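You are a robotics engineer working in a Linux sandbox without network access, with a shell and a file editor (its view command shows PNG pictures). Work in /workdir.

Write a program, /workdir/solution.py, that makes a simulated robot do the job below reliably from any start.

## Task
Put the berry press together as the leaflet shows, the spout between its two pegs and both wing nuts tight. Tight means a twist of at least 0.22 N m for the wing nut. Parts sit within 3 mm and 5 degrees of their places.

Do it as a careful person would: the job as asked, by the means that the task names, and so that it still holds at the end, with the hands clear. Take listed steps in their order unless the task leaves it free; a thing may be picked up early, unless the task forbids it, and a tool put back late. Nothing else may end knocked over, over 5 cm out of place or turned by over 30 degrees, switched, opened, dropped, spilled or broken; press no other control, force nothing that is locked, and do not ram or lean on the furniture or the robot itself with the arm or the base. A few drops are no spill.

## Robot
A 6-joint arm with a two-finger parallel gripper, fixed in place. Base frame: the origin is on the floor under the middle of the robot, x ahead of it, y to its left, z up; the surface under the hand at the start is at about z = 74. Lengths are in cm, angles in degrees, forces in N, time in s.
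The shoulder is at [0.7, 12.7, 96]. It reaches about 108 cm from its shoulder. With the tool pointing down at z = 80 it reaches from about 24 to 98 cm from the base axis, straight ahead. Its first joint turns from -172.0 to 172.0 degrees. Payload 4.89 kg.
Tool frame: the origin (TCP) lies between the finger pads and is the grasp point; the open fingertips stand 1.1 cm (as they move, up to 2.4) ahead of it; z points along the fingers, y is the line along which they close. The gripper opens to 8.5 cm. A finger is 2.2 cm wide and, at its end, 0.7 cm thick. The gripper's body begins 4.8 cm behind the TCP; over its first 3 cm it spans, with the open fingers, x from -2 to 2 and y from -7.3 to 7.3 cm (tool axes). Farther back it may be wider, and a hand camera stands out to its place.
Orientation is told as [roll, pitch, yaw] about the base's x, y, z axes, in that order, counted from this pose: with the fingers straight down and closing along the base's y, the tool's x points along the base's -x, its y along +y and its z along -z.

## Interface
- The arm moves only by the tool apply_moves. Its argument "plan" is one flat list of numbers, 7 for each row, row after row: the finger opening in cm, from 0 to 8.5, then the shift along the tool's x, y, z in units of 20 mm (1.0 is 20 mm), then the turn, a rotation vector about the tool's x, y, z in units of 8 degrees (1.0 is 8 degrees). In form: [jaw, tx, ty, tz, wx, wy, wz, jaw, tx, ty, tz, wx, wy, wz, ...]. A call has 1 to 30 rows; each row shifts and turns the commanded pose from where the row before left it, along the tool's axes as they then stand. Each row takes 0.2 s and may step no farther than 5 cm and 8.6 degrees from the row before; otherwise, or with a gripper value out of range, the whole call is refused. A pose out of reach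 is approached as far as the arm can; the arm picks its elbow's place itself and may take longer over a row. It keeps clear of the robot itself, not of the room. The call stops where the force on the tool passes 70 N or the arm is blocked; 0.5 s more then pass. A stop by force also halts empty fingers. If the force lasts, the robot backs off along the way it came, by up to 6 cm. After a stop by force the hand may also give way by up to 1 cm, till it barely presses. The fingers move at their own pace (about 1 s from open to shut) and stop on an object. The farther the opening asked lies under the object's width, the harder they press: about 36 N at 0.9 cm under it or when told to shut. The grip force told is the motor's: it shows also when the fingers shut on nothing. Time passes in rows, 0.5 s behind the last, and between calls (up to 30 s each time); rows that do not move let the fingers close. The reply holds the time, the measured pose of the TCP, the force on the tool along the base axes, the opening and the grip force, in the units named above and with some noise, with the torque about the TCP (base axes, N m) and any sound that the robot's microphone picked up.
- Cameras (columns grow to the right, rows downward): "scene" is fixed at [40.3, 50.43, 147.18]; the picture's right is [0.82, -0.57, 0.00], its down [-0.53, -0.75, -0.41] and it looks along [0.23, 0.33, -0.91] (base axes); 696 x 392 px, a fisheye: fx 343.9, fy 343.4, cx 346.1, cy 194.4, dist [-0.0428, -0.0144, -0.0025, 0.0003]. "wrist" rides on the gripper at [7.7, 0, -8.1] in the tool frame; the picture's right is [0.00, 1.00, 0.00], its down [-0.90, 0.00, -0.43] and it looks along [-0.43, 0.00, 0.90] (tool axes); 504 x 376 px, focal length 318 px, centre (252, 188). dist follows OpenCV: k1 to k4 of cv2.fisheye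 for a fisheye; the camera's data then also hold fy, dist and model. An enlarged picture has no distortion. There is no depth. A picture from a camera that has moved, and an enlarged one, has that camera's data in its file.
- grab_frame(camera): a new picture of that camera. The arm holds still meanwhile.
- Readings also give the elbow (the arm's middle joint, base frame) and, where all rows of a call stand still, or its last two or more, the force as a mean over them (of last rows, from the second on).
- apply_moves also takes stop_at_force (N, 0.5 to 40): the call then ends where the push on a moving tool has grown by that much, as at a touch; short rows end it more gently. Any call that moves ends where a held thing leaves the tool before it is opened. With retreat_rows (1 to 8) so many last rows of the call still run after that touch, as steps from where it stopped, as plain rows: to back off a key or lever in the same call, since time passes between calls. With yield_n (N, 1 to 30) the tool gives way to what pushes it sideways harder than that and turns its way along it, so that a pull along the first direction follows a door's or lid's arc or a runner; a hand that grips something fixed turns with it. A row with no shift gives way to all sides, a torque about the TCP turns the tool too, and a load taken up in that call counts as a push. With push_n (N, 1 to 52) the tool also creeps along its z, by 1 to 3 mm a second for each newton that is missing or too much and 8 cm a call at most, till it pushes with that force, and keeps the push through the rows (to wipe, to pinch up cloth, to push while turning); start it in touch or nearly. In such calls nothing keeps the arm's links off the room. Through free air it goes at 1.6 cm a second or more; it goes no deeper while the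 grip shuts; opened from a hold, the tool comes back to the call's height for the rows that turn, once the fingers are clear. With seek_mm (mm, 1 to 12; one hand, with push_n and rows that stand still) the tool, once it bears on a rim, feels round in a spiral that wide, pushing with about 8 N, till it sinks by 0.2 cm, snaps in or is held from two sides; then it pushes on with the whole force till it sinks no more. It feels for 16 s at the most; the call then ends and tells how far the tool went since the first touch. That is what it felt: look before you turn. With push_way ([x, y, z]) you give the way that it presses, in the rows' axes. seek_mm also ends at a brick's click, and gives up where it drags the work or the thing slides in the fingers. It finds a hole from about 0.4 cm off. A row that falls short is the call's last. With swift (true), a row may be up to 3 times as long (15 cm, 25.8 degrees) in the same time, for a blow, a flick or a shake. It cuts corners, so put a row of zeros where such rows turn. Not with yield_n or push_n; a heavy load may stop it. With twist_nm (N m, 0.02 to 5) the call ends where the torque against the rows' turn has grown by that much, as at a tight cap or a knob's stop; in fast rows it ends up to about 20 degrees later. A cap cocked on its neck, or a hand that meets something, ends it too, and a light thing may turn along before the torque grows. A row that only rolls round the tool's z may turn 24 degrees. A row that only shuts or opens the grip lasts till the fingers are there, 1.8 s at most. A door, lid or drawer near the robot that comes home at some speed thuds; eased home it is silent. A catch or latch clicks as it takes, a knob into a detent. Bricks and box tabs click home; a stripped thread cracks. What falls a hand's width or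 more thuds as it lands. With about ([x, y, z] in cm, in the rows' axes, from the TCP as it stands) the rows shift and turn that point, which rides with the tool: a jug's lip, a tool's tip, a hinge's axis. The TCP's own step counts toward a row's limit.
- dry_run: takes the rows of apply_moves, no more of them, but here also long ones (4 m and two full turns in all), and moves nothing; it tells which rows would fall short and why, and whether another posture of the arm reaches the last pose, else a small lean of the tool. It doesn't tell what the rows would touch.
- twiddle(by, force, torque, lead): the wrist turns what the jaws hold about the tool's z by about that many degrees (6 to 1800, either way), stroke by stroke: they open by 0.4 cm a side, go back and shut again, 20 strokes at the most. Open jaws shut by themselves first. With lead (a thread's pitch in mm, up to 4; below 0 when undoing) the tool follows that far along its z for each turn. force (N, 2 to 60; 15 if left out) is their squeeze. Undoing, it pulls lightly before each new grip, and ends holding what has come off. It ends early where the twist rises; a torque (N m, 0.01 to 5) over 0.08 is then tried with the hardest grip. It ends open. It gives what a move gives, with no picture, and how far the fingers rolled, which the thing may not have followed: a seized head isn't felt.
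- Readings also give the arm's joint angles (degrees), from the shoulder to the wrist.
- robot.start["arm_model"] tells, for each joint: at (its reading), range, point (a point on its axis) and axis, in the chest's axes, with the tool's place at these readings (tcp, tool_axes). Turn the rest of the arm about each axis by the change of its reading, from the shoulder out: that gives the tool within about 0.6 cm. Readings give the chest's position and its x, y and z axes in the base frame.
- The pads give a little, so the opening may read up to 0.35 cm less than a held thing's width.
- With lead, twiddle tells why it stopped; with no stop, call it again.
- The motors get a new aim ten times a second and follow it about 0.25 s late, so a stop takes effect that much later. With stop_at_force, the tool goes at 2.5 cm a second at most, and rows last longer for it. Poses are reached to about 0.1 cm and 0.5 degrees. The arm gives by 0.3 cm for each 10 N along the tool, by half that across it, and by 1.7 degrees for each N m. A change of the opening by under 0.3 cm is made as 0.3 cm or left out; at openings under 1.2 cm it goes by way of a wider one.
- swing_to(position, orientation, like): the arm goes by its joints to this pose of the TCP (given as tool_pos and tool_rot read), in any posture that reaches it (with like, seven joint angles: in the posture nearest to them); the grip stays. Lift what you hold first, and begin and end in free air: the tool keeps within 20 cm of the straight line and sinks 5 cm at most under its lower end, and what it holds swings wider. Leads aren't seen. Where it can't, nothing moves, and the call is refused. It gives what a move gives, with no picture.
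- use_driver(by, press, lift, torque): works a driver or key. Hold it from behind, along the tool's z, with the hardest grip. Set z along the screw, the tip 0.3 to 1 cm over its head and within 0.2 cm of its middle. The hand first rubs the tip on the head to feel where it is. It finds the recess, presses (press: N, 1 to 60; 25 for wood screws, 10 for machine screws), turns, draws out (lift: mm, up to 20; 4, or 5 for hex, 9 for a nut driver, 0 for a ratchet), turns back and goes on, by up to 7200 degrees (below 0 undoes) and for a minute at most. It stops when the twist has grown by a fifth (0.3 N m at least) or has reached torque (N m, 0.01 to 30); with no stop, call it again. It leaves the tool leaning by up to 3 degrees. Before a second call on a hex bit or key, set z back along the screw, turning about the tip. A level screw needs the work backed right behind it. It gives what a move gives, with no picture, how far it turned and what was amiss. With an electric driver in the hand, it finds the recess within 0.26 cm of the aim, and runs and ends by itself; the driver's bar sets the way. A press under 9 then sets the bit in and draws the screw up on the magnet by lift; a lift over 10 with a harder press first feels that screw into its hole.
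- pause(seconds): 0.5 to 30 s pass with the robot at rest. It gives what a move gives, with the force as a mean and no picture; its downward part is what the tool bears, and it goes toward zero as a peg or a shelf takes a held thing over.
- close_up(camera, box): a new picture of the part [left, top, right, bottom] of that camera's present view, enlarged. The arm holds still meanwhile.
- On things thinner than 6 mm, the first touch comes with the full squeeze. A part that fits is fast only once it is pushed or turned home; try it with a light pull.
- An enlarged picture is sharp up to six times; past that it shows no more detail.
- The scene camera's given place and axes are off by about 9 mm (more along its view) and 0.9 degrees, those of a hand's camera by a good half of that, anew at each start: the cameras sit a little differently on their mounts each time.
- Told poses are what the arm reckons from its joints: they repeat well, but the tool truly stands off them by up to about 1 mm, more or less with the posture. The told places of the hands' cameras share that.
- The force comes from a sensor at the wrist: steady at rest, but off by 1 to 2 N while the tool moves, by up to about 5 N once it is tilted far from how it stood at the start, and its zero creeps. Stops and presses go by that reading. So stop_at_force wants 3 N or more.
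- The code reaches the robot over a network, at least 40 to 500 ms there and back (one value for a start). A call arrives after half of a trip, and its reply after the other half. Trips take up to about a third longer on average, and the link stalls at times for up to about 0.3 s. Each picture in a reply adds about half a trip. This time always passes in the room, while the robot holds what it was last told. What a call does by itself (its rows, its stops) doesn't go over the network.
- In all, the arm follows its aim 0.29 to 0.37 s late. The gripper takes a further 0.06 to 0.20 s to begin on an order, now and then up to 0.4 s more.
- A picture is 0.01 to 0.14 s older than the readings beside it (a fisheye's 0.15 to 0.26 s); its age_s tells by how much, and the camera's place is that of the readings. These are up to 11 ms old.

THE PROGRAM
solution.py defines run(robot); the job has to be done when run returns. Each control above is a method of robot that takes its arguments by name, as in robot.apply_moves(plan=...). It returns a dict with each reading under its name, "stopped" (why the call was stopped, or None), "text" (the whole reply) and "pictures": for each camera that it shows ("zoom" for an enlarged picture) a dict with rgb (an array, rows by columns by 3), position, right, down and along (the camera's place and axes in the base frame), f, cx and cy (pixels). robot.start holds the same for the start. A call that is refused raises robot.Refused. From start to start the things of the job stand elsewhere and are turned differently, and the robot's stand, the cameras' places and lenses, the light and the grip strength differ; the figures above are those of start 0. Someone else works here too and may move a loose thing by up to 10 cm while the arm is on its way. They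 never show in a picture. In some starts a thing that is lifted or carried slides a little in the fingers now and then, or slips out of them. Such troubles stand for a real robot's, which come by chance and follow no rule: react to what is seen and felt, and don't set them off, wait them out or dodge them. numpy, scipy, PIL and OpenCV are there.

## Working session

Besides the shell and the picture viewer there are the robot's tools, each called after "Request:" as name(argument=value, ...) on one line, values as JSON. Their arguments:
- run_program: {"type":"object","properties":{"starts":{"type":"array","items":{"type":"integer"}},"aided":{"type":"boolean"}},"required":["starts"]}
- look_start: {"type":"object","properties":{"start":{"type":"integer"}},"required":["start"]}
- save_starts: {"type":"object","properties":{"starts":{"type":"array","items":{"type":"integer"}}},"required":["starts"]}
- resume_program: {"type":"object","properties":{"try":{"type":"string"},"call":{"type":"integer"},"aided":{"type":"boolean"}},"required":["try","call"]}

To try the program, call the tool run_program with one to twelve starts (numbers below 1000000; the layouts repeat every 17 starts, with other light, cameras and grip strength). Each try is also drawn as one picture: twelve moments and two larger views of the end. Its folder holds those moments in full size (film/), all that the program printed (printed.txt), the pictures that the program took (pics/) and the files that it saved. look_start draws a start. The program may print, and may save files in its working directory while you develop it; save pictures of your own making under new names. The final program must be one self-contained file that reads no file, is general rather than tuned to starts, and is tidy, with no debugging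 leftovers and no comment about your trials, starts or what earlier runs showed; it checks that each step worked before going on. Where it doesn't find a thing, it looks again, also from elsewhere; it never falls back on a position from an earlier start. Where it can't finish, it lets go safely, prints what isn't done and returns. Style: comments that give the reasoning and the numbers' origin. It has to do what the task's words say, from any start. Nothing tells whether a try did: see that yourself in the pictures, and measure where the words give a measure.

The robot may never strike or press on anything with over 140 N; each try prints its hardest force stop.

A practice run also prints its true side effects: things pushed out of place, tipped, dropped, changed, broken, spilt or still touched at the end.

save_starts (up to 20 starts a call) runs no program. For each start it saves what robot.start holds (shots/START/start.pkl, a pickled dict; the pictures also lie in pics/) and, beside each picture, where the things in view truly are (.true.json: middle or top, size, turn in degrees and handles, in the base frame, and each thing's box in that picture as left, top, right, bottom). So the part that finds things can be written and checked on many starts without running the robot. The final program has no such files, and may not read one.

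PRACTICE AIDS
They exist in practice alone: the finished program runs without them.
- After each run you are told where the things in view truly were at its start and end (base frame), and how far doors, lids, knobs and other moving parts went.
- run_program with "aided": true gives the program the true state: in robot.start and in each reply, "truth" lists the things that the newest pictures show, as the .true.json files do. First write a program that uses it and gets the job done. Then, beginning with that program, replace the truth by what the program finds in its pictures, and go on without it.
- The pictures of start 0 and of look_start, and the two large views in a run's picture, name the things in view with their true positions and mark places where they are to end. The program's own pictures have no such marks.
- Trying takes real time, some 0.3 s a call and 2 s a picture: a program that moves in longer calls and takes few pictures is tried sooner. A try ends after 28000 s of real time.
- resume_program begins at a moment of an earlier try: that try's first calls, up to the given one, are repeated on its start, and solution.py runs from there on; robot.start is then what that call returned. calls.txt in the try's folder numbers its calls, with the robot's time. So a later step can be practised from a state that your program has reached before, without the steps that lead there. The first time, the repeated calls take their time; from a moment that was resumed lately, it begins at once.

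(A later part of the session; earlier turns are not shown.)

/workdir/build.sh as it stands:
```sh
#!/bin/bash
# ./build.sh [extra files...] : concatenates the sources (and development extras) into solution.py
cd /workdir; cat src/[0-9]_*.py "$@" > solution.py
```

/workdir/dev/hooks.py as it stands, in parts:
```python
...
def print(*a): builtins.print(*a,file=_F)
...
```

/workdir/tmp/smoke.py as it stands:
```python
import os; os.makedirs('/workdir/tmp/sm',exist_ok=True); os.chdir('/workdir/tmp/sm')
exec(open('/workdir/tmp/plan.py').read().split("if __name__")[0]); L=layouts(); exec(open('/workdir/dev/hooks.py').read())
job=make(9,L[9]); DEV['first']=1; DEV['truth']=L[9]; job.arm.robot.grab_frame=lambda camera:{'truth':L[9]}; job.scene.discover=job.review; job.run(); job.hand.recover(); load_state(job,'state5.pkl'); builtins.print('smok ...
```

```bash
cd /workdir && cat src/5_scene.py
```

```text
# ---------------------------------------------------------------------------------------------
# Finding the things
# ---------------------------------------------------------------------------------------------

LIKELY = 0.35                                 # colour score; a part gives 0.5 to 0.9
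SURE = 0.68                                   # share of edges found; a right fit gives about 0.9
TRACKED, GONE = 0.6, 0.35                     # the same for the press, whose parts shade each other
MOVED_BY = 13.0                               # someone may move a thing by 10 cm
ROLLS = 40.0                                  # how far a dropped part is looked for in any pose
EVERYWHERE = ([35, 0], 95)                    # a circle round all that the arm can reach


class Scene:
    """What is where, and the ways of looking that keep it known."""

    def __init__(self, arm):
        self.arm, self.things, self.eye = arm, arm.things, Eye(arm)
        self.base = self.holder = None
        self.press, self.stock = [], []       # the base and what is on it; staves in the holder
        self.seen = []                        # things that had a close look since the last setback
        self.spots = []                       # at and between the parts: surely on the table

    def all_of(self, shape):
        return [thing for thing in self.things if thing.shape is shape]

    def forget(self, part):
        """The part is no longer known to be anywhere."""
        part.handled = True
        for group in (self.press, self.stock, self.seen):
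            if part in group:
                group.remove(part)

    def survey(self, offset=0):
        """Pictures of all the table in reach, from two arcs over everything that stands there."""
        arm, views = self.arm, []
        if self.things:
            arm.travel(tool_pose(*(along(self.bearing) * 48)[:2], TABLE + 44, self.bearing))
        else:
            arm.move(at(place(arm.aim) * [1, 1, 0] + UP * (TABLE + 41), arm.aim))
        arm.grip(8.5)                         # the hand is empty, and wide fingers hide least
        bearings = np.arange(-75, 76, 30) * (-1 if self.bearing > 0 else 1) + offset
        for radius, height, lean, arc in ((48, 44, 0, bearings), (66, 42, 18, bearings[::-1])):
            for angle in arc:
                try:
                    arm.travel(tool_pose(*(along(angle) * radius)[:2], TABLE + height, angle, lean))
                except NoWay:
                    continue                  # the neighbouring pictures overlap this one
                views.append(self.eye.snap())
        return views

    @property
    def bearing(self):
        return bearing(place(self.arm.aim))

    def discover(self):
        """Finds every part roughly, learns how the camera sits, and then finds them better."""
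        wanted = [('base', BASE, 1), ('pan', PAN, 1), ('stave holder', HOLDER, 1),
                  ('hoop', HOOP, 1), ('ram', RAM, 1), ('beam', BEAM, 1), ('wing nut', NUT, 2),
                  ('leaflet', LEAFLET, 1)]
        views = []
        for offset in (0, 15):
            views += self.survey(offset)
            found = [(score, Thing(name, shape, pose)) for name, shape, count in wanted
                     for score, pose in self.eye.search(views, PATTERNS[shape], *EVERYWHERE, count)]
            missing = [thing.name for score, thing in found if score < LIKELY]
            if not missing:
                break
        if 'base' in missing or 'stave holder' in missing:
            raise Setback('not found: ' + ', '.join(missing))
        self.things[:] = [thing for _, thing in found]
        self.base, self.holder = self.all_of(BASE) + self.all_of(HOLDER)
        self.press = [self.base]
        self.stock = [Thing('stave', STAVE, self.holder.pose @ slot) for slot in HOLDER_SLOTS]
        self.things += self.stock
        self.calibrate(views)
        for _, thing in found[1:]:
            near = sorted(views, key=lambda view: norm(place(view.tool) - place(thing.pose)))[:5]
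            self.fit_on_table(near, thing, thing.pose, 1.5)
        self.seen = [self.base]
        places = [place(thing.pose) for score, thing in found if score > LIKELY]
        self.spots = [(a + b) / 2 for a, b in combinations(places, 2)]
        self.spots += [place(thing.pose) for score, thing in found
                       if score > LIKELY and thing.shape in (PAN, HOOP, RAM, BEAM)]

    def calibrate(self, survey):
        """Seen from all round, the base tells its own pose and that of the camera on its mount.
        The survey, which has it off the middle of the picture, tells the camera's roll."""
        base, eye, views = self.base, self.eye, []
        for distance, side, lean in ((42, 0, 20), (38, -60, -10), (42, -130, 15), (34, 0, -10),
                                     (38, 60, 15), (42, 130, -10)):
            self.face([base], distance, side, lean)
            views.append(eye.zoom(base.points(), 2.0))
        eye.fit(views + survey, [base], (1.2, 1.2, 0, 0, 0, 3), None, (0.8, 0.8, 1, 0.8, 0.8, 0.8))
        if eye.fit(views + survey, [base], (0.2, 0.2, 0, 0, 0, 0.5), None, (0.3,) * 6) < 0.42:
            raise Setback('the base does not look as it should')

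        def paint_at_pegs(pose):              # the pegs are bare metal, and not placed evenly
            pegs = moved(pose, [[(x, y, PLATE_TOP + z) for x, y in PEGS] for z in (0.4, 0.8, 1.2)])
            return sum(lookup(view.colour('green'), view.project(pegs, eye.mount), 0.5).sum()
                       for view in views)
        base.pose = min((base.pose @ half for half in turns(360, 180)), key=paint_at_pegs)

    def face(self, group, distance=38, side=0, lean=5):
        """Brings the camera to where it sees the things best, near the asked side and lean."""
        points = np.vstack([thing.points() for thing in group])
        middle = (points.min(0) + points.max(0)) / 2
        obstacles, hiding = self.arm.obstacles(), self.arm.obstacles(skip=group)
        options = []
        for farther, aside, tipped in product((0, 6), (0, 30, -30, 60, -60), (0, 12, -12, 24, 36)):
            pose = viewing_pose(middle, distance + farther, bearing(middle) + side + aside,
                                lean + tipped)
            if self.arm.room(pose, obstacles, 8.5, self.arm.cargo()) > 2:
                hidden = hiding.hide(points[::4] + 0.3 * UP, moved(pose, CAMERA_AT), 0).mean()
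                options.append((3 * hidden + farther / 10 + abs(aside) / 60 + abs(tipped) / 40, pose))
        for _, pose in sorted(options, key=lambda option: option[0])[:5]:
            try:
                self.arm.travel(pose)
            except NoWay:
                continue
            if self.arm.held is None and self.arm.jaw < 8.5:
                self.arm.grip(8.5)
            return
        raise NoWay(f'the camera finds no place to see the {group[0].name} from')

    def group_of(self, thing):
        if thing is self.holder:
            return [thing] + self.stock
        return self.press if thing is self.base else [thing]

    def fit_on_table(self, views, thing, pose, reach=0.8):
        yaw = np.degrees(1.2 * reach / np.percentile(norm(thing.shape.edges[:, :2]), 80))
        starts = [pose @ variant for variant in PATTERNS[thing.shape].variants]
        return self.eye.best_fit(views, self.group_of(thing), starts,
                                 (reach, reach, 0, 0, 0, min(yaw, 14)))

    def candidates(self, views, thing, middle, reach):
        """Where the colours hint that the thing stands, best first, but not where its twin is."""
        if thing.shape not in PATTERNS:
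            return []
        twins = [other.middle() for other in self.all_of(thing.shape) if other is not thing]
        found = self.eye.search(views, PATTERNS[thing.shape], middle, reach, 2)
        if thing.handled and norm((place(self.base.pose) - thing.middle())[:2]) < ROLLS:
            found += self.eye.search(views, PATTERNS[thing.shape], place(self.base.pose), 12,
                                     floor=TABLE + PLATE_TOP + 0.4)     # on the plate or its pegs
            found.sort(key=lambda result: -result[0])
        likely = LIKELY / 3 if thing is self.base else LIKELY     # the press hides most of it
        poses = [pose for score, pose in found
                 if score > likely and all(norm((twin - place(pose))[:2]) > 2 for twin in twins)]
        if thing in (self.base, self.holder):     # they look the same turned round, but weren't
            return [pose @ turn(UP * 180 * (pose[:3, 0] @ thing.pose[:3, 0] < 0)) for pose in poses]
        return poses

    def find(self, thing):
        subject = self.holder if thing in self.stock else thing
        if subject not in self.seen:
            self.locate(subject)
            self.seen.append(subject)

    def hints(self, views, thing, middle, reach):
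        """Poses that the colours hint at: on its foot, and any way up if it was handled."""
        upright = self.candidates(views, thing, middle, reach)[:1]
        if not thing.handled:
            return upright
        return upright + self.eye.search_freely(views, thing, thing.middle(), min(reach, ROLLS))

    def whereabouts(self, thing):
        """Where to look closely for a thing: about where it was, then by a new survey."""
        last = thing.pose
        if thing.handled:
            yield from self.hints(self.look_round([thing], 42, 30), thing, thing.middle(), 22)[:2]
        yield last
        yield from self.hints(self.survey(15), thing, *EVERYWHERE)[:3]

    def locate(self, thing):
        if thing is self.base and self.track(self.look_round([thing], 38, 3), thing) > TRACKED:
            return
        group, last = self.group_of(thing), thing.pose
        for pose in self.whereabouts(thing):
            carry(group, pose)
            with suppress(NoWay):
                if (self.locate_fallen(thing) if thing.handled
                        else any(self.locate_upright(thing, side) for side in (0, 60, -60))):
                    return
            carry(group, last)
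        thing.handled = thing not in (self.base, self.holder)     # it may have been knocked over
        raise Setback(f'the {thing.name} is not to be found')

    def locate_upright(self, thing, side):
        """Finds a thing that stands on the table near where it is believed to be."""
        group, last = self.group_of(thing), thing.pose
        self.face(group, 38, side)
        for pose in self.candidates([self.eye.snap()], thing, thing.middle(), MOVED_BY):
            outline = []
            for variant in PATTERNS[thing.shape].variants:
                carry(group, pose @ variant)
                outline += [member.points() for member in group]
            if norm((pose - last)[:2, 3]) > 5:
                self.face(group, 38, side)
            if self.fit_on_table([self.eye.zoom(np.vstack(outline))], thing, pose) > SURE:
                return True
        carry(group, last)
        return False

    def locate_fallen(self, thing):
        """Finds a part in any pose close to where it is believed to be."""
        views, size = self.look_round([thing], 30, 3.5), norm(np.ptp(thing.corners(), axis=0))
        starts = [thing.pose] + self.hints(views, thing, thing.middle(), size / 2 + 2)[:12]
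        if thing.shape is STAVE:              # it may have dropped back into a slot
            starts += [self.holder.pose @ slot for slot in HOLDER_SLOTS]
        else:                                 # its turn is told only once the rest fits
            self.fit_freely(views, thing, starts)
            starts = [thing.pose @ variant for variant in PATTERNS[thing.shape].variants]
        found = self.fit_freely(views, thing, starts) > SURE
        if thing.shape in (STAVE, BEAM) and tilt_of(thing.pose) > 90:
            thing.pose = thing.pose @ end_over_end(thing.shape)
        return found

    def fit_freely(self, views, thing, starts):
        """Fits all of a pose from each start, letting the edges stray by about 0.5 cm. Only such
        poses count in which the thing rests on something, and is not inside another one."""
        sizes, obstacles = thing.shape.edges[:, :3].var(0), self.arm.obstacles([thing])
        solid = self.arm.obstacles([thing, self.holder] + self.all_of(PAN))
        angles = np.minimum(np.degrees(0.4 / np.sqrt(sizes.sum() - sizes)), 12)
        results = []
        for thing.pose in starts:
            frame = at(thing.middle(), thing.pose)
            support = self.eye.best_fit(views, [thing], [thing.pose], (0.4, 0.4, 0.4, *angles), frame)
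            possible = (thing.distance(obstacles) < 0.6
                        and solid.distance(thing.middle()[None])[0] > -0.25 - (thing.shape is not STAVE))
            results.append((support * possible, thing.pose))
        support, thing.pose = max(results, key=lambda result: result[0])
        if thing.corners()[:, 2].min() < TABLE + 0.25:
            thing.pose = thing.on_table(thing.pose)
        return support

    def look_round(self, parts, distance, margin):
        """Views of the parts from two sides and from straight above."""
        views = []
        for side, lean in ((-50, 15), (50, 15), (0, -13)):
            self.face(parts, distance, side, lean)
            views.append(self.eye.zoom(np.vstack([part.points() for part in parts]), margin))
        return views

    def track(self, views, bearer):
        """Fits the base or the pan anew, or else the whole press, and moves all of the press
        with it: it may have been pushed, and each posture of the arm errs in its own way.
        Gives the share of the edges that were found."""
        before, best = bearer.pose, 0.0
        press = sorted(self.press, key=lambda thing: thing is not bearer)
        for group in ([bearer], press):
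            best = max(best, self.eye.best_fit(views, group, [before], (0.45, 0.45, 0.15, 0, 0, 1.5)))
            after = bearer.pose
            carry(group, before)
            if best > TRACKED:
                carry(press, after)
                break
        return best

    def fit_held(self, views):
        """Fits the held part. Mostly it has only slid down between the pads, if at all; that it
        has swivelled or slid sideways is believed only where that fits much better."""
        arm, thing = self.arm, self.arm.held
        starts = [shift(-UP * slid) @ arm.pose @ arm.hold for slid in np.arange(0, 2.5, 0.6)]
        pads, needed = flat(*moved(arm.pose, UP), bearing(arm.pose[:3, 1]) + 90), 0.5
        for spread in ((0.1, 0.35, 0.45, 3, 3, 1.5), (0.6, 0.35, 0.5, 3, 9, 1.5)):
            support = self.eye.best_fit(views, [thing], starts, spread, pads)
            if support > needed:
                arm.hold, needed = inv(arm.pose) @ thing.pose, support + 0.13
        thing.pose = arm.pose @ arm.hold

    def inspect(self, parts, distance=30):
        """Looks at parts on the press; gives the views."""
        views = self.look_round(parts, distance, 3.0)
        if self.track(views, self.base) < GONE:
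            raise Setback('the press is not where it was')
        return views

    def measure(self, views, part, starts=()):
        """Fits a part on the press; tells whether it is there. A stave can only lean."""
        before = part.pose
        if part.shape is STAVE:
            spread, frame = (0.15, 0.1, 0.05, 5, 1, 1), part.pose
        else:
            spread, frame = (0.5, 0.5, 0.5, 3, 3, 3), shift(part.middle())
        if self.eye.best_fit(views, [part], [before, *starts], spread, frame) > 0.5:
            return True
        part.pose = before
        return False
```

```bash
cd /workdir && sed -n 1,290p src/6_job.py
```

```text
# ---------------------------------------------------------------------------------------------
# Holding and placing
# ---------------------------------------------------------------------------------------------

ATTEMPTS = 8
NEAR, LEVEL = 0.3, 5.0                        # the task's 3 mm and 5 degrees
HOVER = 6.0                                   # height over a grip from which it is checked
CLEAR = 2.2                                   # height over a seat's entry from which it is aimed at
PECKS = [(0, 0), (0.22, 0), (-0.22, 0), (0, 0.22), (0, -0.22), (0.44, 0), (-0.44, 0)]
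PITCH = 0.15                                  # of the rods' thread
THREAD_START = 19.9                           # over the table: a nut slides down the rod so far
TIGHT = 0.42                                  # N m at rest; the task's 0.22 plus the sensor's noise


class Grip:
    """A way to hold a part: the tool's pose in the part's frame, and the finger openings.

    tip is where the middle of the fingertips' edge goes when the tool is upright. A leaning
    tool is raised and put ahead, so that the lower corner of that edge takes its place.
    """

    def __init__(self, tip, yaw, lean, width, before, after, cost=0.0, cant=np.eye(4)):
        slant = np.sin(np.radians(lean))
        tip = np.array(tip) + along(yaw) * 1.3 * slant + UP * 1.1 * abs(slant)
        self.pose = shift(tip) @ cant @ tool_pose(0, 0, 0, yaw, lean) @ shift(-UP * fingertip(width))
        self.width, self.before, self.after = width, before, after
        self.cost = cost + abs(lean) / 30
        self.way = UP                         # the side from which the hand comes
        self.kind = (width, round(yaw / 10), lean)


def leans(most):
    return range(-most, most + 1, 15)


GRIPS = {
    # One finger deep in a stave's pocket and one outside: the rim alone gives too little hold.
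    # Canted, the fingers bear where the pan's weight presses. Two grips lie aside, to miss a peg.
    PAN: [Grip(along(a) * 7.4 + along(a + 90) * aside + UP * 1.1, a + side, lean, 2.12, 2.5, 2.5,
               cost=abs(aside) / 4 + abs(lean) / 8, cant=turn(along(a + 90) * 8))
          for a, aside in ((0, 0), (45, 0), (90, 0), (135, 0), (180, 0), (225, 0.5), (315, -0.5))
          for side in (90, -90) for lean in (0, 8, -8, 16, -16)],
    # By the faces, or by the edges where a rod leaves no room for a finger.
    STAVE: [Grip(UP * tip, yaw + side, lean, *openings, cost=(tip - 7.8) / 2 + yaw / 300)
            for yaw, openings in ((0, (1.0, 2.6, 1.8)), (90, (3.8, 4.8, 4.6)))
            for tip in (7.8, 8.7) for side in (0, 180) for lean in leans(15)],
    # By its wall, and not deep: the inner finger comes down on a stave's top.
    HOOP: [Grip(along(a) * 6.0 + UP * 1.3, a + side, lean, 1.3, 3.5, 2.4, cost=abs(lean) / 30)
           for a in range(0, 360, 45) for side in (90, -90) for lean in leans(15)],
    RAM: [Grip(UP * 8.4, yaw, lean, 3.2, 5.5, 4.5) for yaw in range(0, 360, 30) for lean in leans(30)],
    # Off its middle, so that the camera sees one of the holes.
    BEAM: [Grip(UP * 0.4 - along(yaw) * 4, yaw, lean, 3.6, 5.5, 5.0)
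           for yaw in (0, 180) for lean in leans(30)],
    # By the hub, with the wings between the fingers; or by the wing tips.
    NUT: [Grip(UP * 0.38, yaw + off, lean, 2.16, 3.8, 3.8, cost=abs(off) / 50)
          for yaw in (0, 180) for off in (0, 22, -22) for lean in leans(45)]
    + [Grip(UP * 0.9, yaw, lean, 4.9, 6.2, 6.0, cost=1.0) for yaw in (90, 270) for lean in leans(45)],
}


# Where a part that has fallen over can be pinched: a point, the way across it, and the width.
PINCHES = {
    STAVE: [(UP * z, way, width) for z in (1.8, 5.5, 9.2) for way, width in ((EX, 3.8), (EY, 1.0))],
    BEAM: [([x, 0, 1.1], way, width) for x in (0, 4, -4) for way, width in ((EY, 3.6), (UP, 2.2))],
    RAM: [(UP * z, along(a), 3.2) for z in (5.5, 8) for a in range(0, 180, 20)],
    NUT: [(UP * 2.0, EX, 4.8), (UP * 0.9, UP, 1.8)],
}
RIGHTS_ITSELF = {NUT: 20, RAM: 30, BEAM: 40}  # tilts from which these fall on their feet


def rescue_grips(part):
    """Grips from above on a part that has fallen over. At best the fingers are canted to lie
    flat on its faces. Level ones need less room, and the part then turns between them."""
    grips, body = [], Solids(part.shape.solids)
    for point, way, width in PINCHES.get(part.shape, []) if tilt_of(part.pose) > 25 else []:
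        point, way = moved(part.pose, point), part.pose[:3, :3] @ way
        slope = np.degrees(np.arcsin(way[2]))
        deepest = min(1.5, point[2] - part.corners()[:, 2].min() - 0.08)
        depths = {deepest, min(deepest, 0.4), -0.5} if part.shape is STAVE else {deepest}
        cants = {0, slope} if 5 < abs(slope) < 35 and part.shape is not NUT else {0}
        for angle, depth, side, lean, spare in product(cants, depths, (90, -90), leans(60), (1.8, 0.6)):
            cant, askew = turn(along(bearing(way) - 90) * angle), abs(slope - angle)
            if askew > 60 or depth < 0 and width > 1:
                continue
            grip = Grip(point - cant[:3, 2] * depth, bearing(way) + side, lean, width,
                        min(width + spare + askew / 25, 6.6), width + 1.2,
                        abs(angle) / 30 + askew / 15 - depth - spare, cant)
            grip.pose, grip.way = inv(part.pose) @ grip.pose, cant[:3, 2] @ part.pose[:3, :3]
            palm = hand_balls(width)
            palm = palm[palm[:, 2] < -4]
            if (body.distance(moved(grip.pose, palm[:, :3])) > palm[:, 3]).all():
                grips.append(grip)
    return grips


class Seat:
    """Where a part goes: poses that are all as good, in the frame of the thing that bears it.

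    entry is how far over its seat the part first meets something, and slack how much higher
    than its seat it may come to a stop. The fingers may come close to the things in brushed.
    A seat with play takes a part that is only partly home, to be brought home in another way.
    """

    def __init__(self, bearer, poses, entry, force, slack=0.5, brushed=(), play=0.0):
        self.bearer, self.poses, self.entry = bearer, poses, entry
        self.force, self.slack, self.brushed, self.play = force, slack, list(brushed), play

    def pose(self, index=0, height=0.0):
        return shift(UP * height) @ self.bearer.pose @ self.poses[index]

    def nearest(self, part):
        return min(map(self.pose, range(len(self.poses))),
                   key=lambda pose: norm(rotvec(part.pose @ inv(pose))))

    def miss(self, part):
        """The step from its place to the part's middle."""
        middle = part.middle()
        return middle - moved(self.nearest(part) @ inv(part.pose), middle)

    def holds(self, part):
        miss, tilt = self.miss(part), tilt_of(part.pose)
        if self.play:
            return norm(miss[:2]) < self.play and miss[2] < self.slack and tilt < 2 * LEVEL
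        return norm(miss) < NEAR and tilt < LEVEL


Choice = namedtuple('Choice', 'score grip index')


class Hand:
    """Takes parts and puts them down."""

    def __init__(self, scene):
        self.scene, self.arm, self.eye = scene, scene.arm, scene.eye
        self.grip = None                      # the one in use
        self.failures = []                    # grips that went wrong; others are tried first

    def ease(self, poses, obstacles, opening):
        """How comfortably the hand fits at these poses: up to 2, and below 0 if it doesn't."""
        room = min(self.arm.room(pose, obstacles, opening) for pose in poses)
        return min(room, 1) + min(map(self.arm.ease, poses)) if room > 0.05 else -np.inf

    def roomiest(self, options, skip, opening):
        """Of some lists of poses, the one that leaves the hand most room."""
        obstacles = self.arm.obstacles(skip)
        scores = [self.ease(poses, obstacles, opening) for poses in options]
        if max(scores) < 0:
            raise Setback('there is no room for the hand')
        return options[np.argmax(scores)]

    def choose(self, part, seat, grips):
        """The grip and the index of the seat's pose that leave most room at both ends."""
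        obstacles = self.arm.obstacles([part], floor=0)
        at_seat = self.arm.obstacles([part] + seat.brushed, floor=0)
        best = Choice(-np.inf, None, None)
        for grip in grips:
            poses = [part.pose @ shift(grip.way * height) @ grip.pose for height in (0, HOVER)]
            taking = 0 if self.arm.held else self.ease(poses, obstacles, grip.before)
            taking -= grip.cost + 0.5 * self.failures.count(grip.kind)
            for index in range(len(seat.poses)):
                if taking + 2 > best.score:
                    poses = [seat.pose(index, z) @ grip.pose for z in (0, seat.entry + CLEAR)]
                    score = taking + self.ease(poses, at_seat, grip.after)
                    if score > best.score:
                        best = Choice(score, grip, index)
        return best if best.grip else None

    def take(self, part, grip):
        arm, way = self.arm, part.pose[:3, :3] @ grip.way
        self.grip = grip
        arm.travel(shift(way * HOVER) @ part.pose @ grip.pose)
        arm.grip(grip.before)
        if self.eye.best_fit([self.eye.zoom(part.points())], [part], [part.pose],
                             (0.5, 0.5, 0, 0, 0, 0 if part.shape is RAM else 4)) < 0.6:
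            raise Setback(f'the {part.name} is not where it was')
        grasp = part.pose @ grip.pose
        arm.settle(shift(way * 3) @ grasp)
        if not arm.touch(grasp, 7, 0.3):
            arm.settle(grasp, 0.08)
        short = (place(arm.pose) - place(grasp)) @ way
        self.scene.forget(part)
        if short > 0.3:
            raise Setback(f'the fingers met something over the {part.name}')
        arm.grip(0.0)
        if arm.gap < 0.6 or grip in GRIPS[part.shape] and abs(arm.gap - grip.width) > 0.35:
            arm.grip(grip.before)
            raise Setback(f'the fingers missed the {part.name}')
        arm.held, arm.hold = part, inv(shift(way * short) @ grasp) @ part.pose
        arm.width = arm.gap
        arm.rise(4.0, 1.2)

    def aim_at(self, seat, index):
        """Hovers over the seat, and looks at it and at the part until the two are in line."""
        arm, scene, part = self.arm, self.scene, self.arm.held
        for look in range(4):
            goal = seat.pose(index, seat.entry + CLEAR) @ inv(arm.hold)
            if look == 0 or norm(place(goal) - place(arm.aim)) > 1.5:
                arm.travel(goal, 3.0)
            else:
                arm.move(goal, 1.0)
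            wide = self.eye.snap()
            scene.fit_held([self.eye.zoom(part.points(), 1.5)])
            if seat.bearer in scene.press and scene.track([wide], seat.bearer) < GONE:
                raise Setback(f'the {seat.bearer.name} is not where it was')
            wanted = moved(seat.pose(index, seat.entry + CLEAR), part.shape.edges[:, :3])
            if norm(part.points() - wanted).max() < 0.45:
                return

    def put(self, seat, index):
        """Lowers the held part into its seat, by feel, and lets go only when it is down.

        Pockets and holes take a part from 0.15 cm off, so where it meets a rim it is lifted a
        little and tried beside that place; if that is in vain too, it is looked at anew.
        """
        arm, part = self.arm, self.arm.held
        for _ in range(3):
            self.aim_at(seat, index)
            short = seat.entry
            for x, y in PECKS:
                aside = shift([x, y, 0]) @ inv(arm.hold)
                arm.settle(seat.pose(index, short + 0.5) @ aside)
                arm.touch(seat.pose(index, -0.6) @ aside, seat.force)
                short = part.pose[2, 3] - seat.pose(index)[2, 3]
                if short < seat.slack:
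                    part.pose = seat.pose(index)
                    return self.release()
                arm.rise(0.5)
            print(f'The {part.name} stopped {short:.1f} cm short of its place.')
            arm.rise(seat.entry + CLEAR - short - 0.5, 1.0)
        raise Setback(f'the {part.name} does not go in')

    def release(self):
        arm = self.arm
        arm.let_go(self.grip.after)
        self.grip = None
        if tilt_of(arm.aim @ DOWN) > 35:      # a finger may lie under the part
            arm.move(arm.aim @ shift(-UP * 3), 1.0)
        arm.rise(4.5, 1.5)

    def free_spots(self, part):
        """Seats on the table, best first: upright; so little tilted that the part falls on its
        foot; and as it is. Each has the three free spots that are handiest for the arm."""
        obstacles, corners = self.arm.obstacles([part], floor=0), np.vstack(part.shape.corners)
        flips = [np.eye(4)] + [end_over_end(part.shape)] * (part.shape in (STAVE, BEAM))
        spots = sorted(self.scene.spots, key=lambda spot: (abs(norm(spot[:2]) - 70)
                                                           + 0.3 * norm(spot - place(part.pose))))
        for remaining in (0, RIGHTS_ITSELF.get(part.shape, 0), 180):
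            attitudes = []
            for lean in (lean_of((part.pose @ flip)[:3, 2]) for flip in flips):
                pose = turn(-unit(lean) * max(norm(lean) - remaining, 0)) @ part.pose
                attitudes.append(shift(-moved(pose, corners).mean(0)) @ pose)
            options = ([part.on_table(shift(spot) @ t @ attitude)
                        for t in turns(360, 30) for attitude in attitudes] for spot in spots)
            free = ([pose for pose in poses
                     if obstacles.distance(moved(pose, part.shape.edges[:, :3])).min() > 3]
                    for poses in options)
            poses = sum(islice(filter(None, free), 3), [])
            yield Seat(Thing('table', Shape(), np.eye(4)), poses, 1.5, 6, 1.5)

    def make_handy(self, part, seat):
        """Sets a part that has fallen over or lies awkwardly where it can be taken with ease."""
        lying = part.pose
        for spots in self.free_spots(part):
            if tilt_of(lying) < 25:
                scores = []
                for part.pose in spots.poses:
                    choice = self.choose(part, seat, GRIPS[part.shape])
                    scores.append(choice.score if choice else -np.inf)
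                part.pose = lying
                spots.poses = [pose for pose, score in zip(spots.poses, scores)
                               if score > max(scores) - 1]
            if choice := self.choose(part, spots, GRIPS[part.shape] + rescue_grips(part)):
                self.take(part, choice.grip)
                return self.put(spots, choice.index)
        raise Setback(f'there is no way to hold the {part.name}')

    def park(self):
        """Puts the held part on a free spot, or failing that on whatever is under it."""
        arm, part = self.arm, self.arm.held
        for spots in self.free_spots(part):
            if choice := self.choose(part, spots, [self.grip]):
                with suppress(NoWay):
                    return self.put(spots, choice.index)
        arm.touch(shift(-UP * 0.5) @ part.on_table(part.pose) @ inv(arm.hold), 6)
        self.release()

    def withdraw(self):
        """Goes straight up till the hand, and what it holds, are clear of everything."""
        arm = self.arm
        for _ in range(5):
```

```bash
cd /workdir && sed -n 291,600p src/6_job.py
```

```text
            room = arm.room(arm.aim, arm.obstacles(), max(arm.jaw, arm.gap), arm.cargo())
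            if room > MARGINS[1] or arm.linkage.solve(shift(UP * 3) @ arm.aim) is None:
                return
            arm.rise(3.0, 1.5)

    def recover(self):
        """After a setback: takes the hand up, empties it, and trusts no earlier look."""
        if self.grip:
            self.failures.append(self.grip.kind)
        self.scene.seen.clear()
        self.withdraw()
        if self.arm.held is not None:
            self.park()
        self.grip = None

    def bring(self, part, seat):
        """Brings a part to its seat on the press, unless it is there already."""
        scene = self.scene
        scene.find(scene.base)
        if part in scene.press:
            return
        if part.shape is STAVE:
            scene.find(scene.holder)
        for _ in range(4):
            scene.find(part)
            if seat.holds(part):
                return scene.press.append(part)
            if choice := self.choose(part, seat, GRIPS[part.shape]):
                self.take(part, choice.grip)
                self.put(seat, choice.index)
                return scene.press.append(part)
            self.make_handy(part, seat)
        raise Setback(f'there is no way to bring the {part.name} to its place')


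# ---------------------------------------------------------------------------------------------
# The steps of the leaflet
# ---------------------------------------------------------------------------------------------

class Job:
    def __init__(self, robot):
        self.arm = Arm(robot, [])
        self.scene = Scene(self.arm)
        self.hand = Hand(self.scene)
        self.seats = {}                       # of the parts that have been given one

    def one(self, shape):
        return self.scene.all_of(shape)[0]

    def install(self, part, seat):
        """Brings a part to its seat, and sees that it is there: at a glance, or failing that
        from all sides."""
        scene = self.scene
        self.seats[part] = seat
        self.hand.bring(part, seat)
        if part.shape is STAVE and self.in_place(part, [scene.eye.zoom(part.points())]):
            return
        if not self.in_place(part, scene.inspect([part])):
            scene.forget(part)
            raise Setback(f'the {part.name} is not in its place')

    def in_place(self, part, views):
        return self.scene.measure(views, part) and self.seats[part].holds(part)

    def fit_pan(self):
        """The pegs, 1.6 cm high, let the pan down only with its spout between the close two."""
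        self.install(self.one(PAN), Seat(self.scene.base, [shift(UP * PLATE_TOP)], 1.6, 8))

    def fit_stave(self, angle):
        """Takes a stave that has gone astray, if there is one, before those in the holder."""
        scene, pan = self.scene, self.one(PAN)
        middle = along(angle) * POCKET_RADIUS + UP * POCKET_FLOOR
        seat = Seat(pan, [flat(*middle, angle + side) for side in (90, -90)], 2.3, 6, 0.75)
        there = [stave for stave in scene.press if stave.shape is STAVE and norm(seat.miss(stave)) < 2]
        astray = [stave for stave in scene.all_of(STAVE) if stave not in scene.stock + scene.press]
        self.install((there + astray + scene.stock)[0], seat)

    def fit_hoop(self):
        """The inner finger lands on a stave before the hoop is down; it drops the rest."""
        hoop, height = self.one(HOOP), POCKET_FLOOR + HOOP_SEAT
        seat = Seat(self.one(PAN), [flat(0, 0, height, yaw) for yaw in range(0, 360, 45)],
                    STAVE_LENGTH - HOOP_SEAT, 10, 1.8, self.scene.all_of(STAVE), 1.2)
        self.seats[hoop] = seat
        self.hand.bring(hoop, seat)
        self.seat_hoop(hoop, seat)

    def seat_hoop(self, hoop, seat):
        """The hoop binds on one stave before it is home. Let go, it tips away from that stave
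        and takes it along; and staves that lean in stay so under its weight."""
        scene, staves = self.scene, self.scene.all_of(STAVE)
        for attempt in range(6):
            views = scene.inspect([hoop])
            scene.measure(views, seat.bearer)
            play = (place(scene.base.pose) - place(seat.bearer.pose)) * [1, 1, 0]
            home = shift(play / 2) @ seat.nearest(hoop)     # between the axes of pan and base
            tipped = [home @ shift(along(a) * -0.8 + UP * 0.45) @ turn(along(a - 90) * 5)
                      for a in range(0, 360, 45)]
            if not scene.measure(views, hoop, [home] + tipped):
                scene.forget(hoop)
                raise Setback('the hoop is not on the staves')
            for stave in staves:
                scene.measure(views, stave)
            top = [along(a) * 6.0 + UP * 2.3 for a in range(0, 360, 45)]
            here, there = moved(hoop.pose, top), moved(home, top)
            high, off = (here - there)[:, 2].argmax(), (here - there).mean(0) * [1, 1, 0]
            leaning = max(tilt_of(stave.pose) for stave in staves)
            if here[high, 2] > there[high, 2] + 0.25:
                self.press_down(here[high], there[high, 2], [hoop] + staves)
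            elif max(norm(off), leaning / 10) < 0.15 + 0.02 * attempt:     # 0.1 cm for a degree
                return
            elif attempt and norm(off) > 0.15:    # it springs back unless it is pressed anew
                ahead = (here @ off).argmax()
                self.press_down(here[ahead], there[ahead, 2], [hoop] + staves)
            hoop.pose = home
            self.spread(home)
        raise Setback('the hoop does not settle on the staves')

    def press_down(self, point, height, skip):
        """Presses a point of a part down to that height with the shut fingertips. The arm gives,
        so an aim that lies 1.5 cm deeper makes a push of about 25 N."""
        arm = self.arm
        above, below = self.hand.roomiest(
            [[tool_pose(*point[:2], z + fingertip(0), yaw) for z in (point[2] + 1, height - 1.5)]
             for yaw in range(0, 360, 30)], skip, 0)
        arm.travel(shift(UP * 7) @ above)
        arm.grip(0.0)
        arm.settle(above)
        arm.follow(arm.line(above, below, 0.15, 2.0) + [below] * 4, stop_at_force=30)
        arm.rise(5.0, 1.5)

    def spread(self, home):
        """Sets each pair of staves upright, with the backs of the fingers on the basket's axis.

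        Opened by 8.35 cm they span a little more than the 10.4 cm between two upright staves.
        """
        arm, middle = self.arm, moved(home, UP * 2.1)
        poses = self.hand.roomiest(
            [[tool_pose(*middle, yaw_of(home) + first - 45 * k) for k in range(4)]
             for first in range(0, 360, 45)], self.scene.all_of(STAVE) + [self.one(HOOP)], 8.5)
        arm.travel(shift(UP * 4) @ poses[0])
        arm.grip(5.0)
        if arm.touch(poses[0], 6, 0.5):
            raise Setback('the fingers met something in the basket')
        for pose in poses + poses[-2::-1]:    # the hoop drags some along as it finds the middle
            arm.settle(pose)
            try:
                arm.grip(8.35)
            finally:
                arm.grip(5.0)
        arm.rise(4.0, 1.5)

    def fit_ram(self):
        poses = [flat(0, 0, RAM_SEAT, yaw) for yaw in range(0, 360, 30)]
        self.install(self.one(RAM), Seat(self.one(PAN), poses, 9.5, 6))

    def fit_beam(self):
        poses = [flat(0, 0, BEAM_SEAT, yaw) for yaw in (0, 180)]
        self.install(self.one(BEAM), Seat(self.scene.base, poses, ROD_TOP - BEAM_SEAT, 6))

    def nut_seat(self, k, height):
        poses = [flat((ROD_X, -ROD_X)[k], 0, height, yaw) for yaw in range(0, 360, 20)]
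        return Seat(self.scene.base, poses, ROD_TOP - height, 5, 1.0, [self.scene.base], 0.35)

    def fit_nut(self, k):
        """Sets a nut on its rod and runs it down to the beam. It isn't tightened yet: the beam
        rocks on the ram, so one nut alone would only tip it."""
        nut, seat = self.scene.all_of(NUT)[k], self.nut_seat(k, BEAM_SEAT + BEAM_HEIGHT)
        self.seats[nut] = seat
        self.hand.bring(nut, self.nut_seat(k, THREAD_START))
        for _ in range(3):
            height = self.nut_height(nut)
            if height < 0.1:
                return
            self.screw(nut, height / PITCH * 360)
        raise Setback('a wing nut does not go down its rod')

    def nut_height(self, nut):
        """Looks at a nut on its rod; tells how far it is over its place."""
        scene, views = self.scene, self.scene.inspect([nut], 24)
        if not scene.measure(views, nut, [nut.pose @ t for t in turns(180, 15)]):
            scene.forget(nut)
            raise Setback('a wing nut is not on its rod')
        seat = self.seats[nut].pose()
        nut.pose = flat(*place(seat)[:2], nut.pose[2, 3], yaw_of(nut.pose))
        return nut.pose[2, 3] - seat[2, 3]

    def screw(self, nut, angle):
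        """Turns a nut clockwise by up to the angle, in half turns. Tells whether it is tight."""
        arm, beam_top = self.arm, self.seats[nut].pose()[2, 3]

        def grasp(yaw):                       # the fingertips stay 0.5 cm clear of the beam
            return tool_pose(*place(nut.pose)[:2], max(nut.pose[2, 3] + 2.8, beam_top + 2.95), yaw)

        heading = arm.linkage.heading(grasp(0))
        yaw = heading + 75 + wrap(yaw_of(nut.pose) - heading - 75, 180)
        arm.travel(shift(UP * 3.5) @ grasp(yaw))
        arm.grip(6.0)                         # wider than the wings, so that it can turn back
        arm.settle(shift(UP * 2.5) @ grasp(yaw))
        if arm.touch(grasp(yaw), 6):
            raise Setback('the fingers met something over a wing nut')
        while True:
            arm.settle(grasp(yaw), 0.07)
            start = arm.roll
            try:
                tight = self.stroke(min(angle, 180, 150 - start), nut.pose[2, 3] - beam_top < 0.25)
            finally:
                turned = arm.roll - start
                nut.pose = nut.pose @ flat(0, 0, -PITCH * turned / 360, -turned)
                arm.grip(6.0)
            angle, yaw = angle - turned, yaw - turned
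            if tight or angle < 10:
                arm.rise(4.0, 1.5)
                return tight
            arm.twist(-180, 0, 22.5)
            yaw += 180

    def stroke(self, angle, gently):
        """Grips the nut and turns it. Where the torque rises, it goes on in small steps till
        the torque that remains at rest says that the nut is tight."""
        arm, idle = self.arm, self.arm.reading['ft_torque'][2]
        arm.grip(0.0)
        if abs(arm.gap - 2.16) > 0.45:
            raise Setback('the fingers missed a wing nut')
        if arm.twist(angle, PITCH, 6 if gently else 18, twist_nm=0.3):
            while arm.roll < 160:
                if abs(arm.rest()['ft_torque'][2] - idle) >= TIGHT:
                    return True
                arm.twist(7, PITCH, 3.5)
        return False

    def tighten(self, k):
        self.scene.find(self.scene.base)
        if not self.screw(self.scene.all_of(NUT)[k], 900):
            raise Setback('a wing nut does not get tight')

    def review(self):
        """A last look at the whole press, which also takes the hand well clear of it."""
        scene = self.scene
        scene.find(scene.base)
        views = scene.inspect(scene.press[1:], 38)
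        for part, seat in self.seats.items():
            seen = scene.measure(views, part)
            distance, angle = norm(seat.miss(part)), tilt_of(part.pose)
            if seen and (distance > NEAR or angle > LEVEL):
                print(f'Not right: a {part.name} is {distance:.2f} cm and {angle:.0f} degrees off.')

    def steps(self):
        """The staves that face the rods come first: they need the room beside them."""
        return ([('find the parts', self.scene.discover), ('put the pan on', self.fit_pan)]
                + [('stand the staves in', self.fit_stave, angle)
                   for angle in (0, 180, 90, 45, 135, 225, 315, 270)]
                + [('put the hoop on', self.fit_hoop), ('put the ram in', self.fit_ram),
                   ('put the beam on', self.fit_beam)]
                + [('run the wing nuts on', self.fit_nut, k) for k in (0, 1)]
                + [('tighten the wing nuts', self.tighten, k) for k in (1, 0, 1)]
                + [('look it over', self.review)])

    def persist(self, step, *arguments):
        """Tries a step till it works; tells whether it did."""
        for attempt in range(ATTEMPTS):
            try:
                if attempt:
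                    self.hand.recover()
                step(*arguments)
                return True
            except (Setback, self.arm.robot.Refused) as setback:
                print(f'Setback: {setback}.')
        return False

    def run(self):
        steps = self.steps()
        while steps and self.persist(*steps[0][1:]):
            steps.pop(0)
        if steps:
            self.persist(self.hand.recover)
            print('Not done: ' + ', '.join(dict.fromkeys(step[0] for step in steps)) + '.')
        else:
            print('The press is together and both wing nuts are tight.')


def run(robot):
    Job(robot).run()
```

```bash
cd /workdir && ./build.sh dev/hooks.py && python3 tmp/smoke.py 2>&1 | tail -3; ./build.sh && python3 -c "import solution; print('ok')" && mkdir -p bak/071 && cp src/*.py bak/071/; nproc; awk 'length > 100' solution.py | wc -l
```

```text
smoke ok 4490
ok
2
13
```

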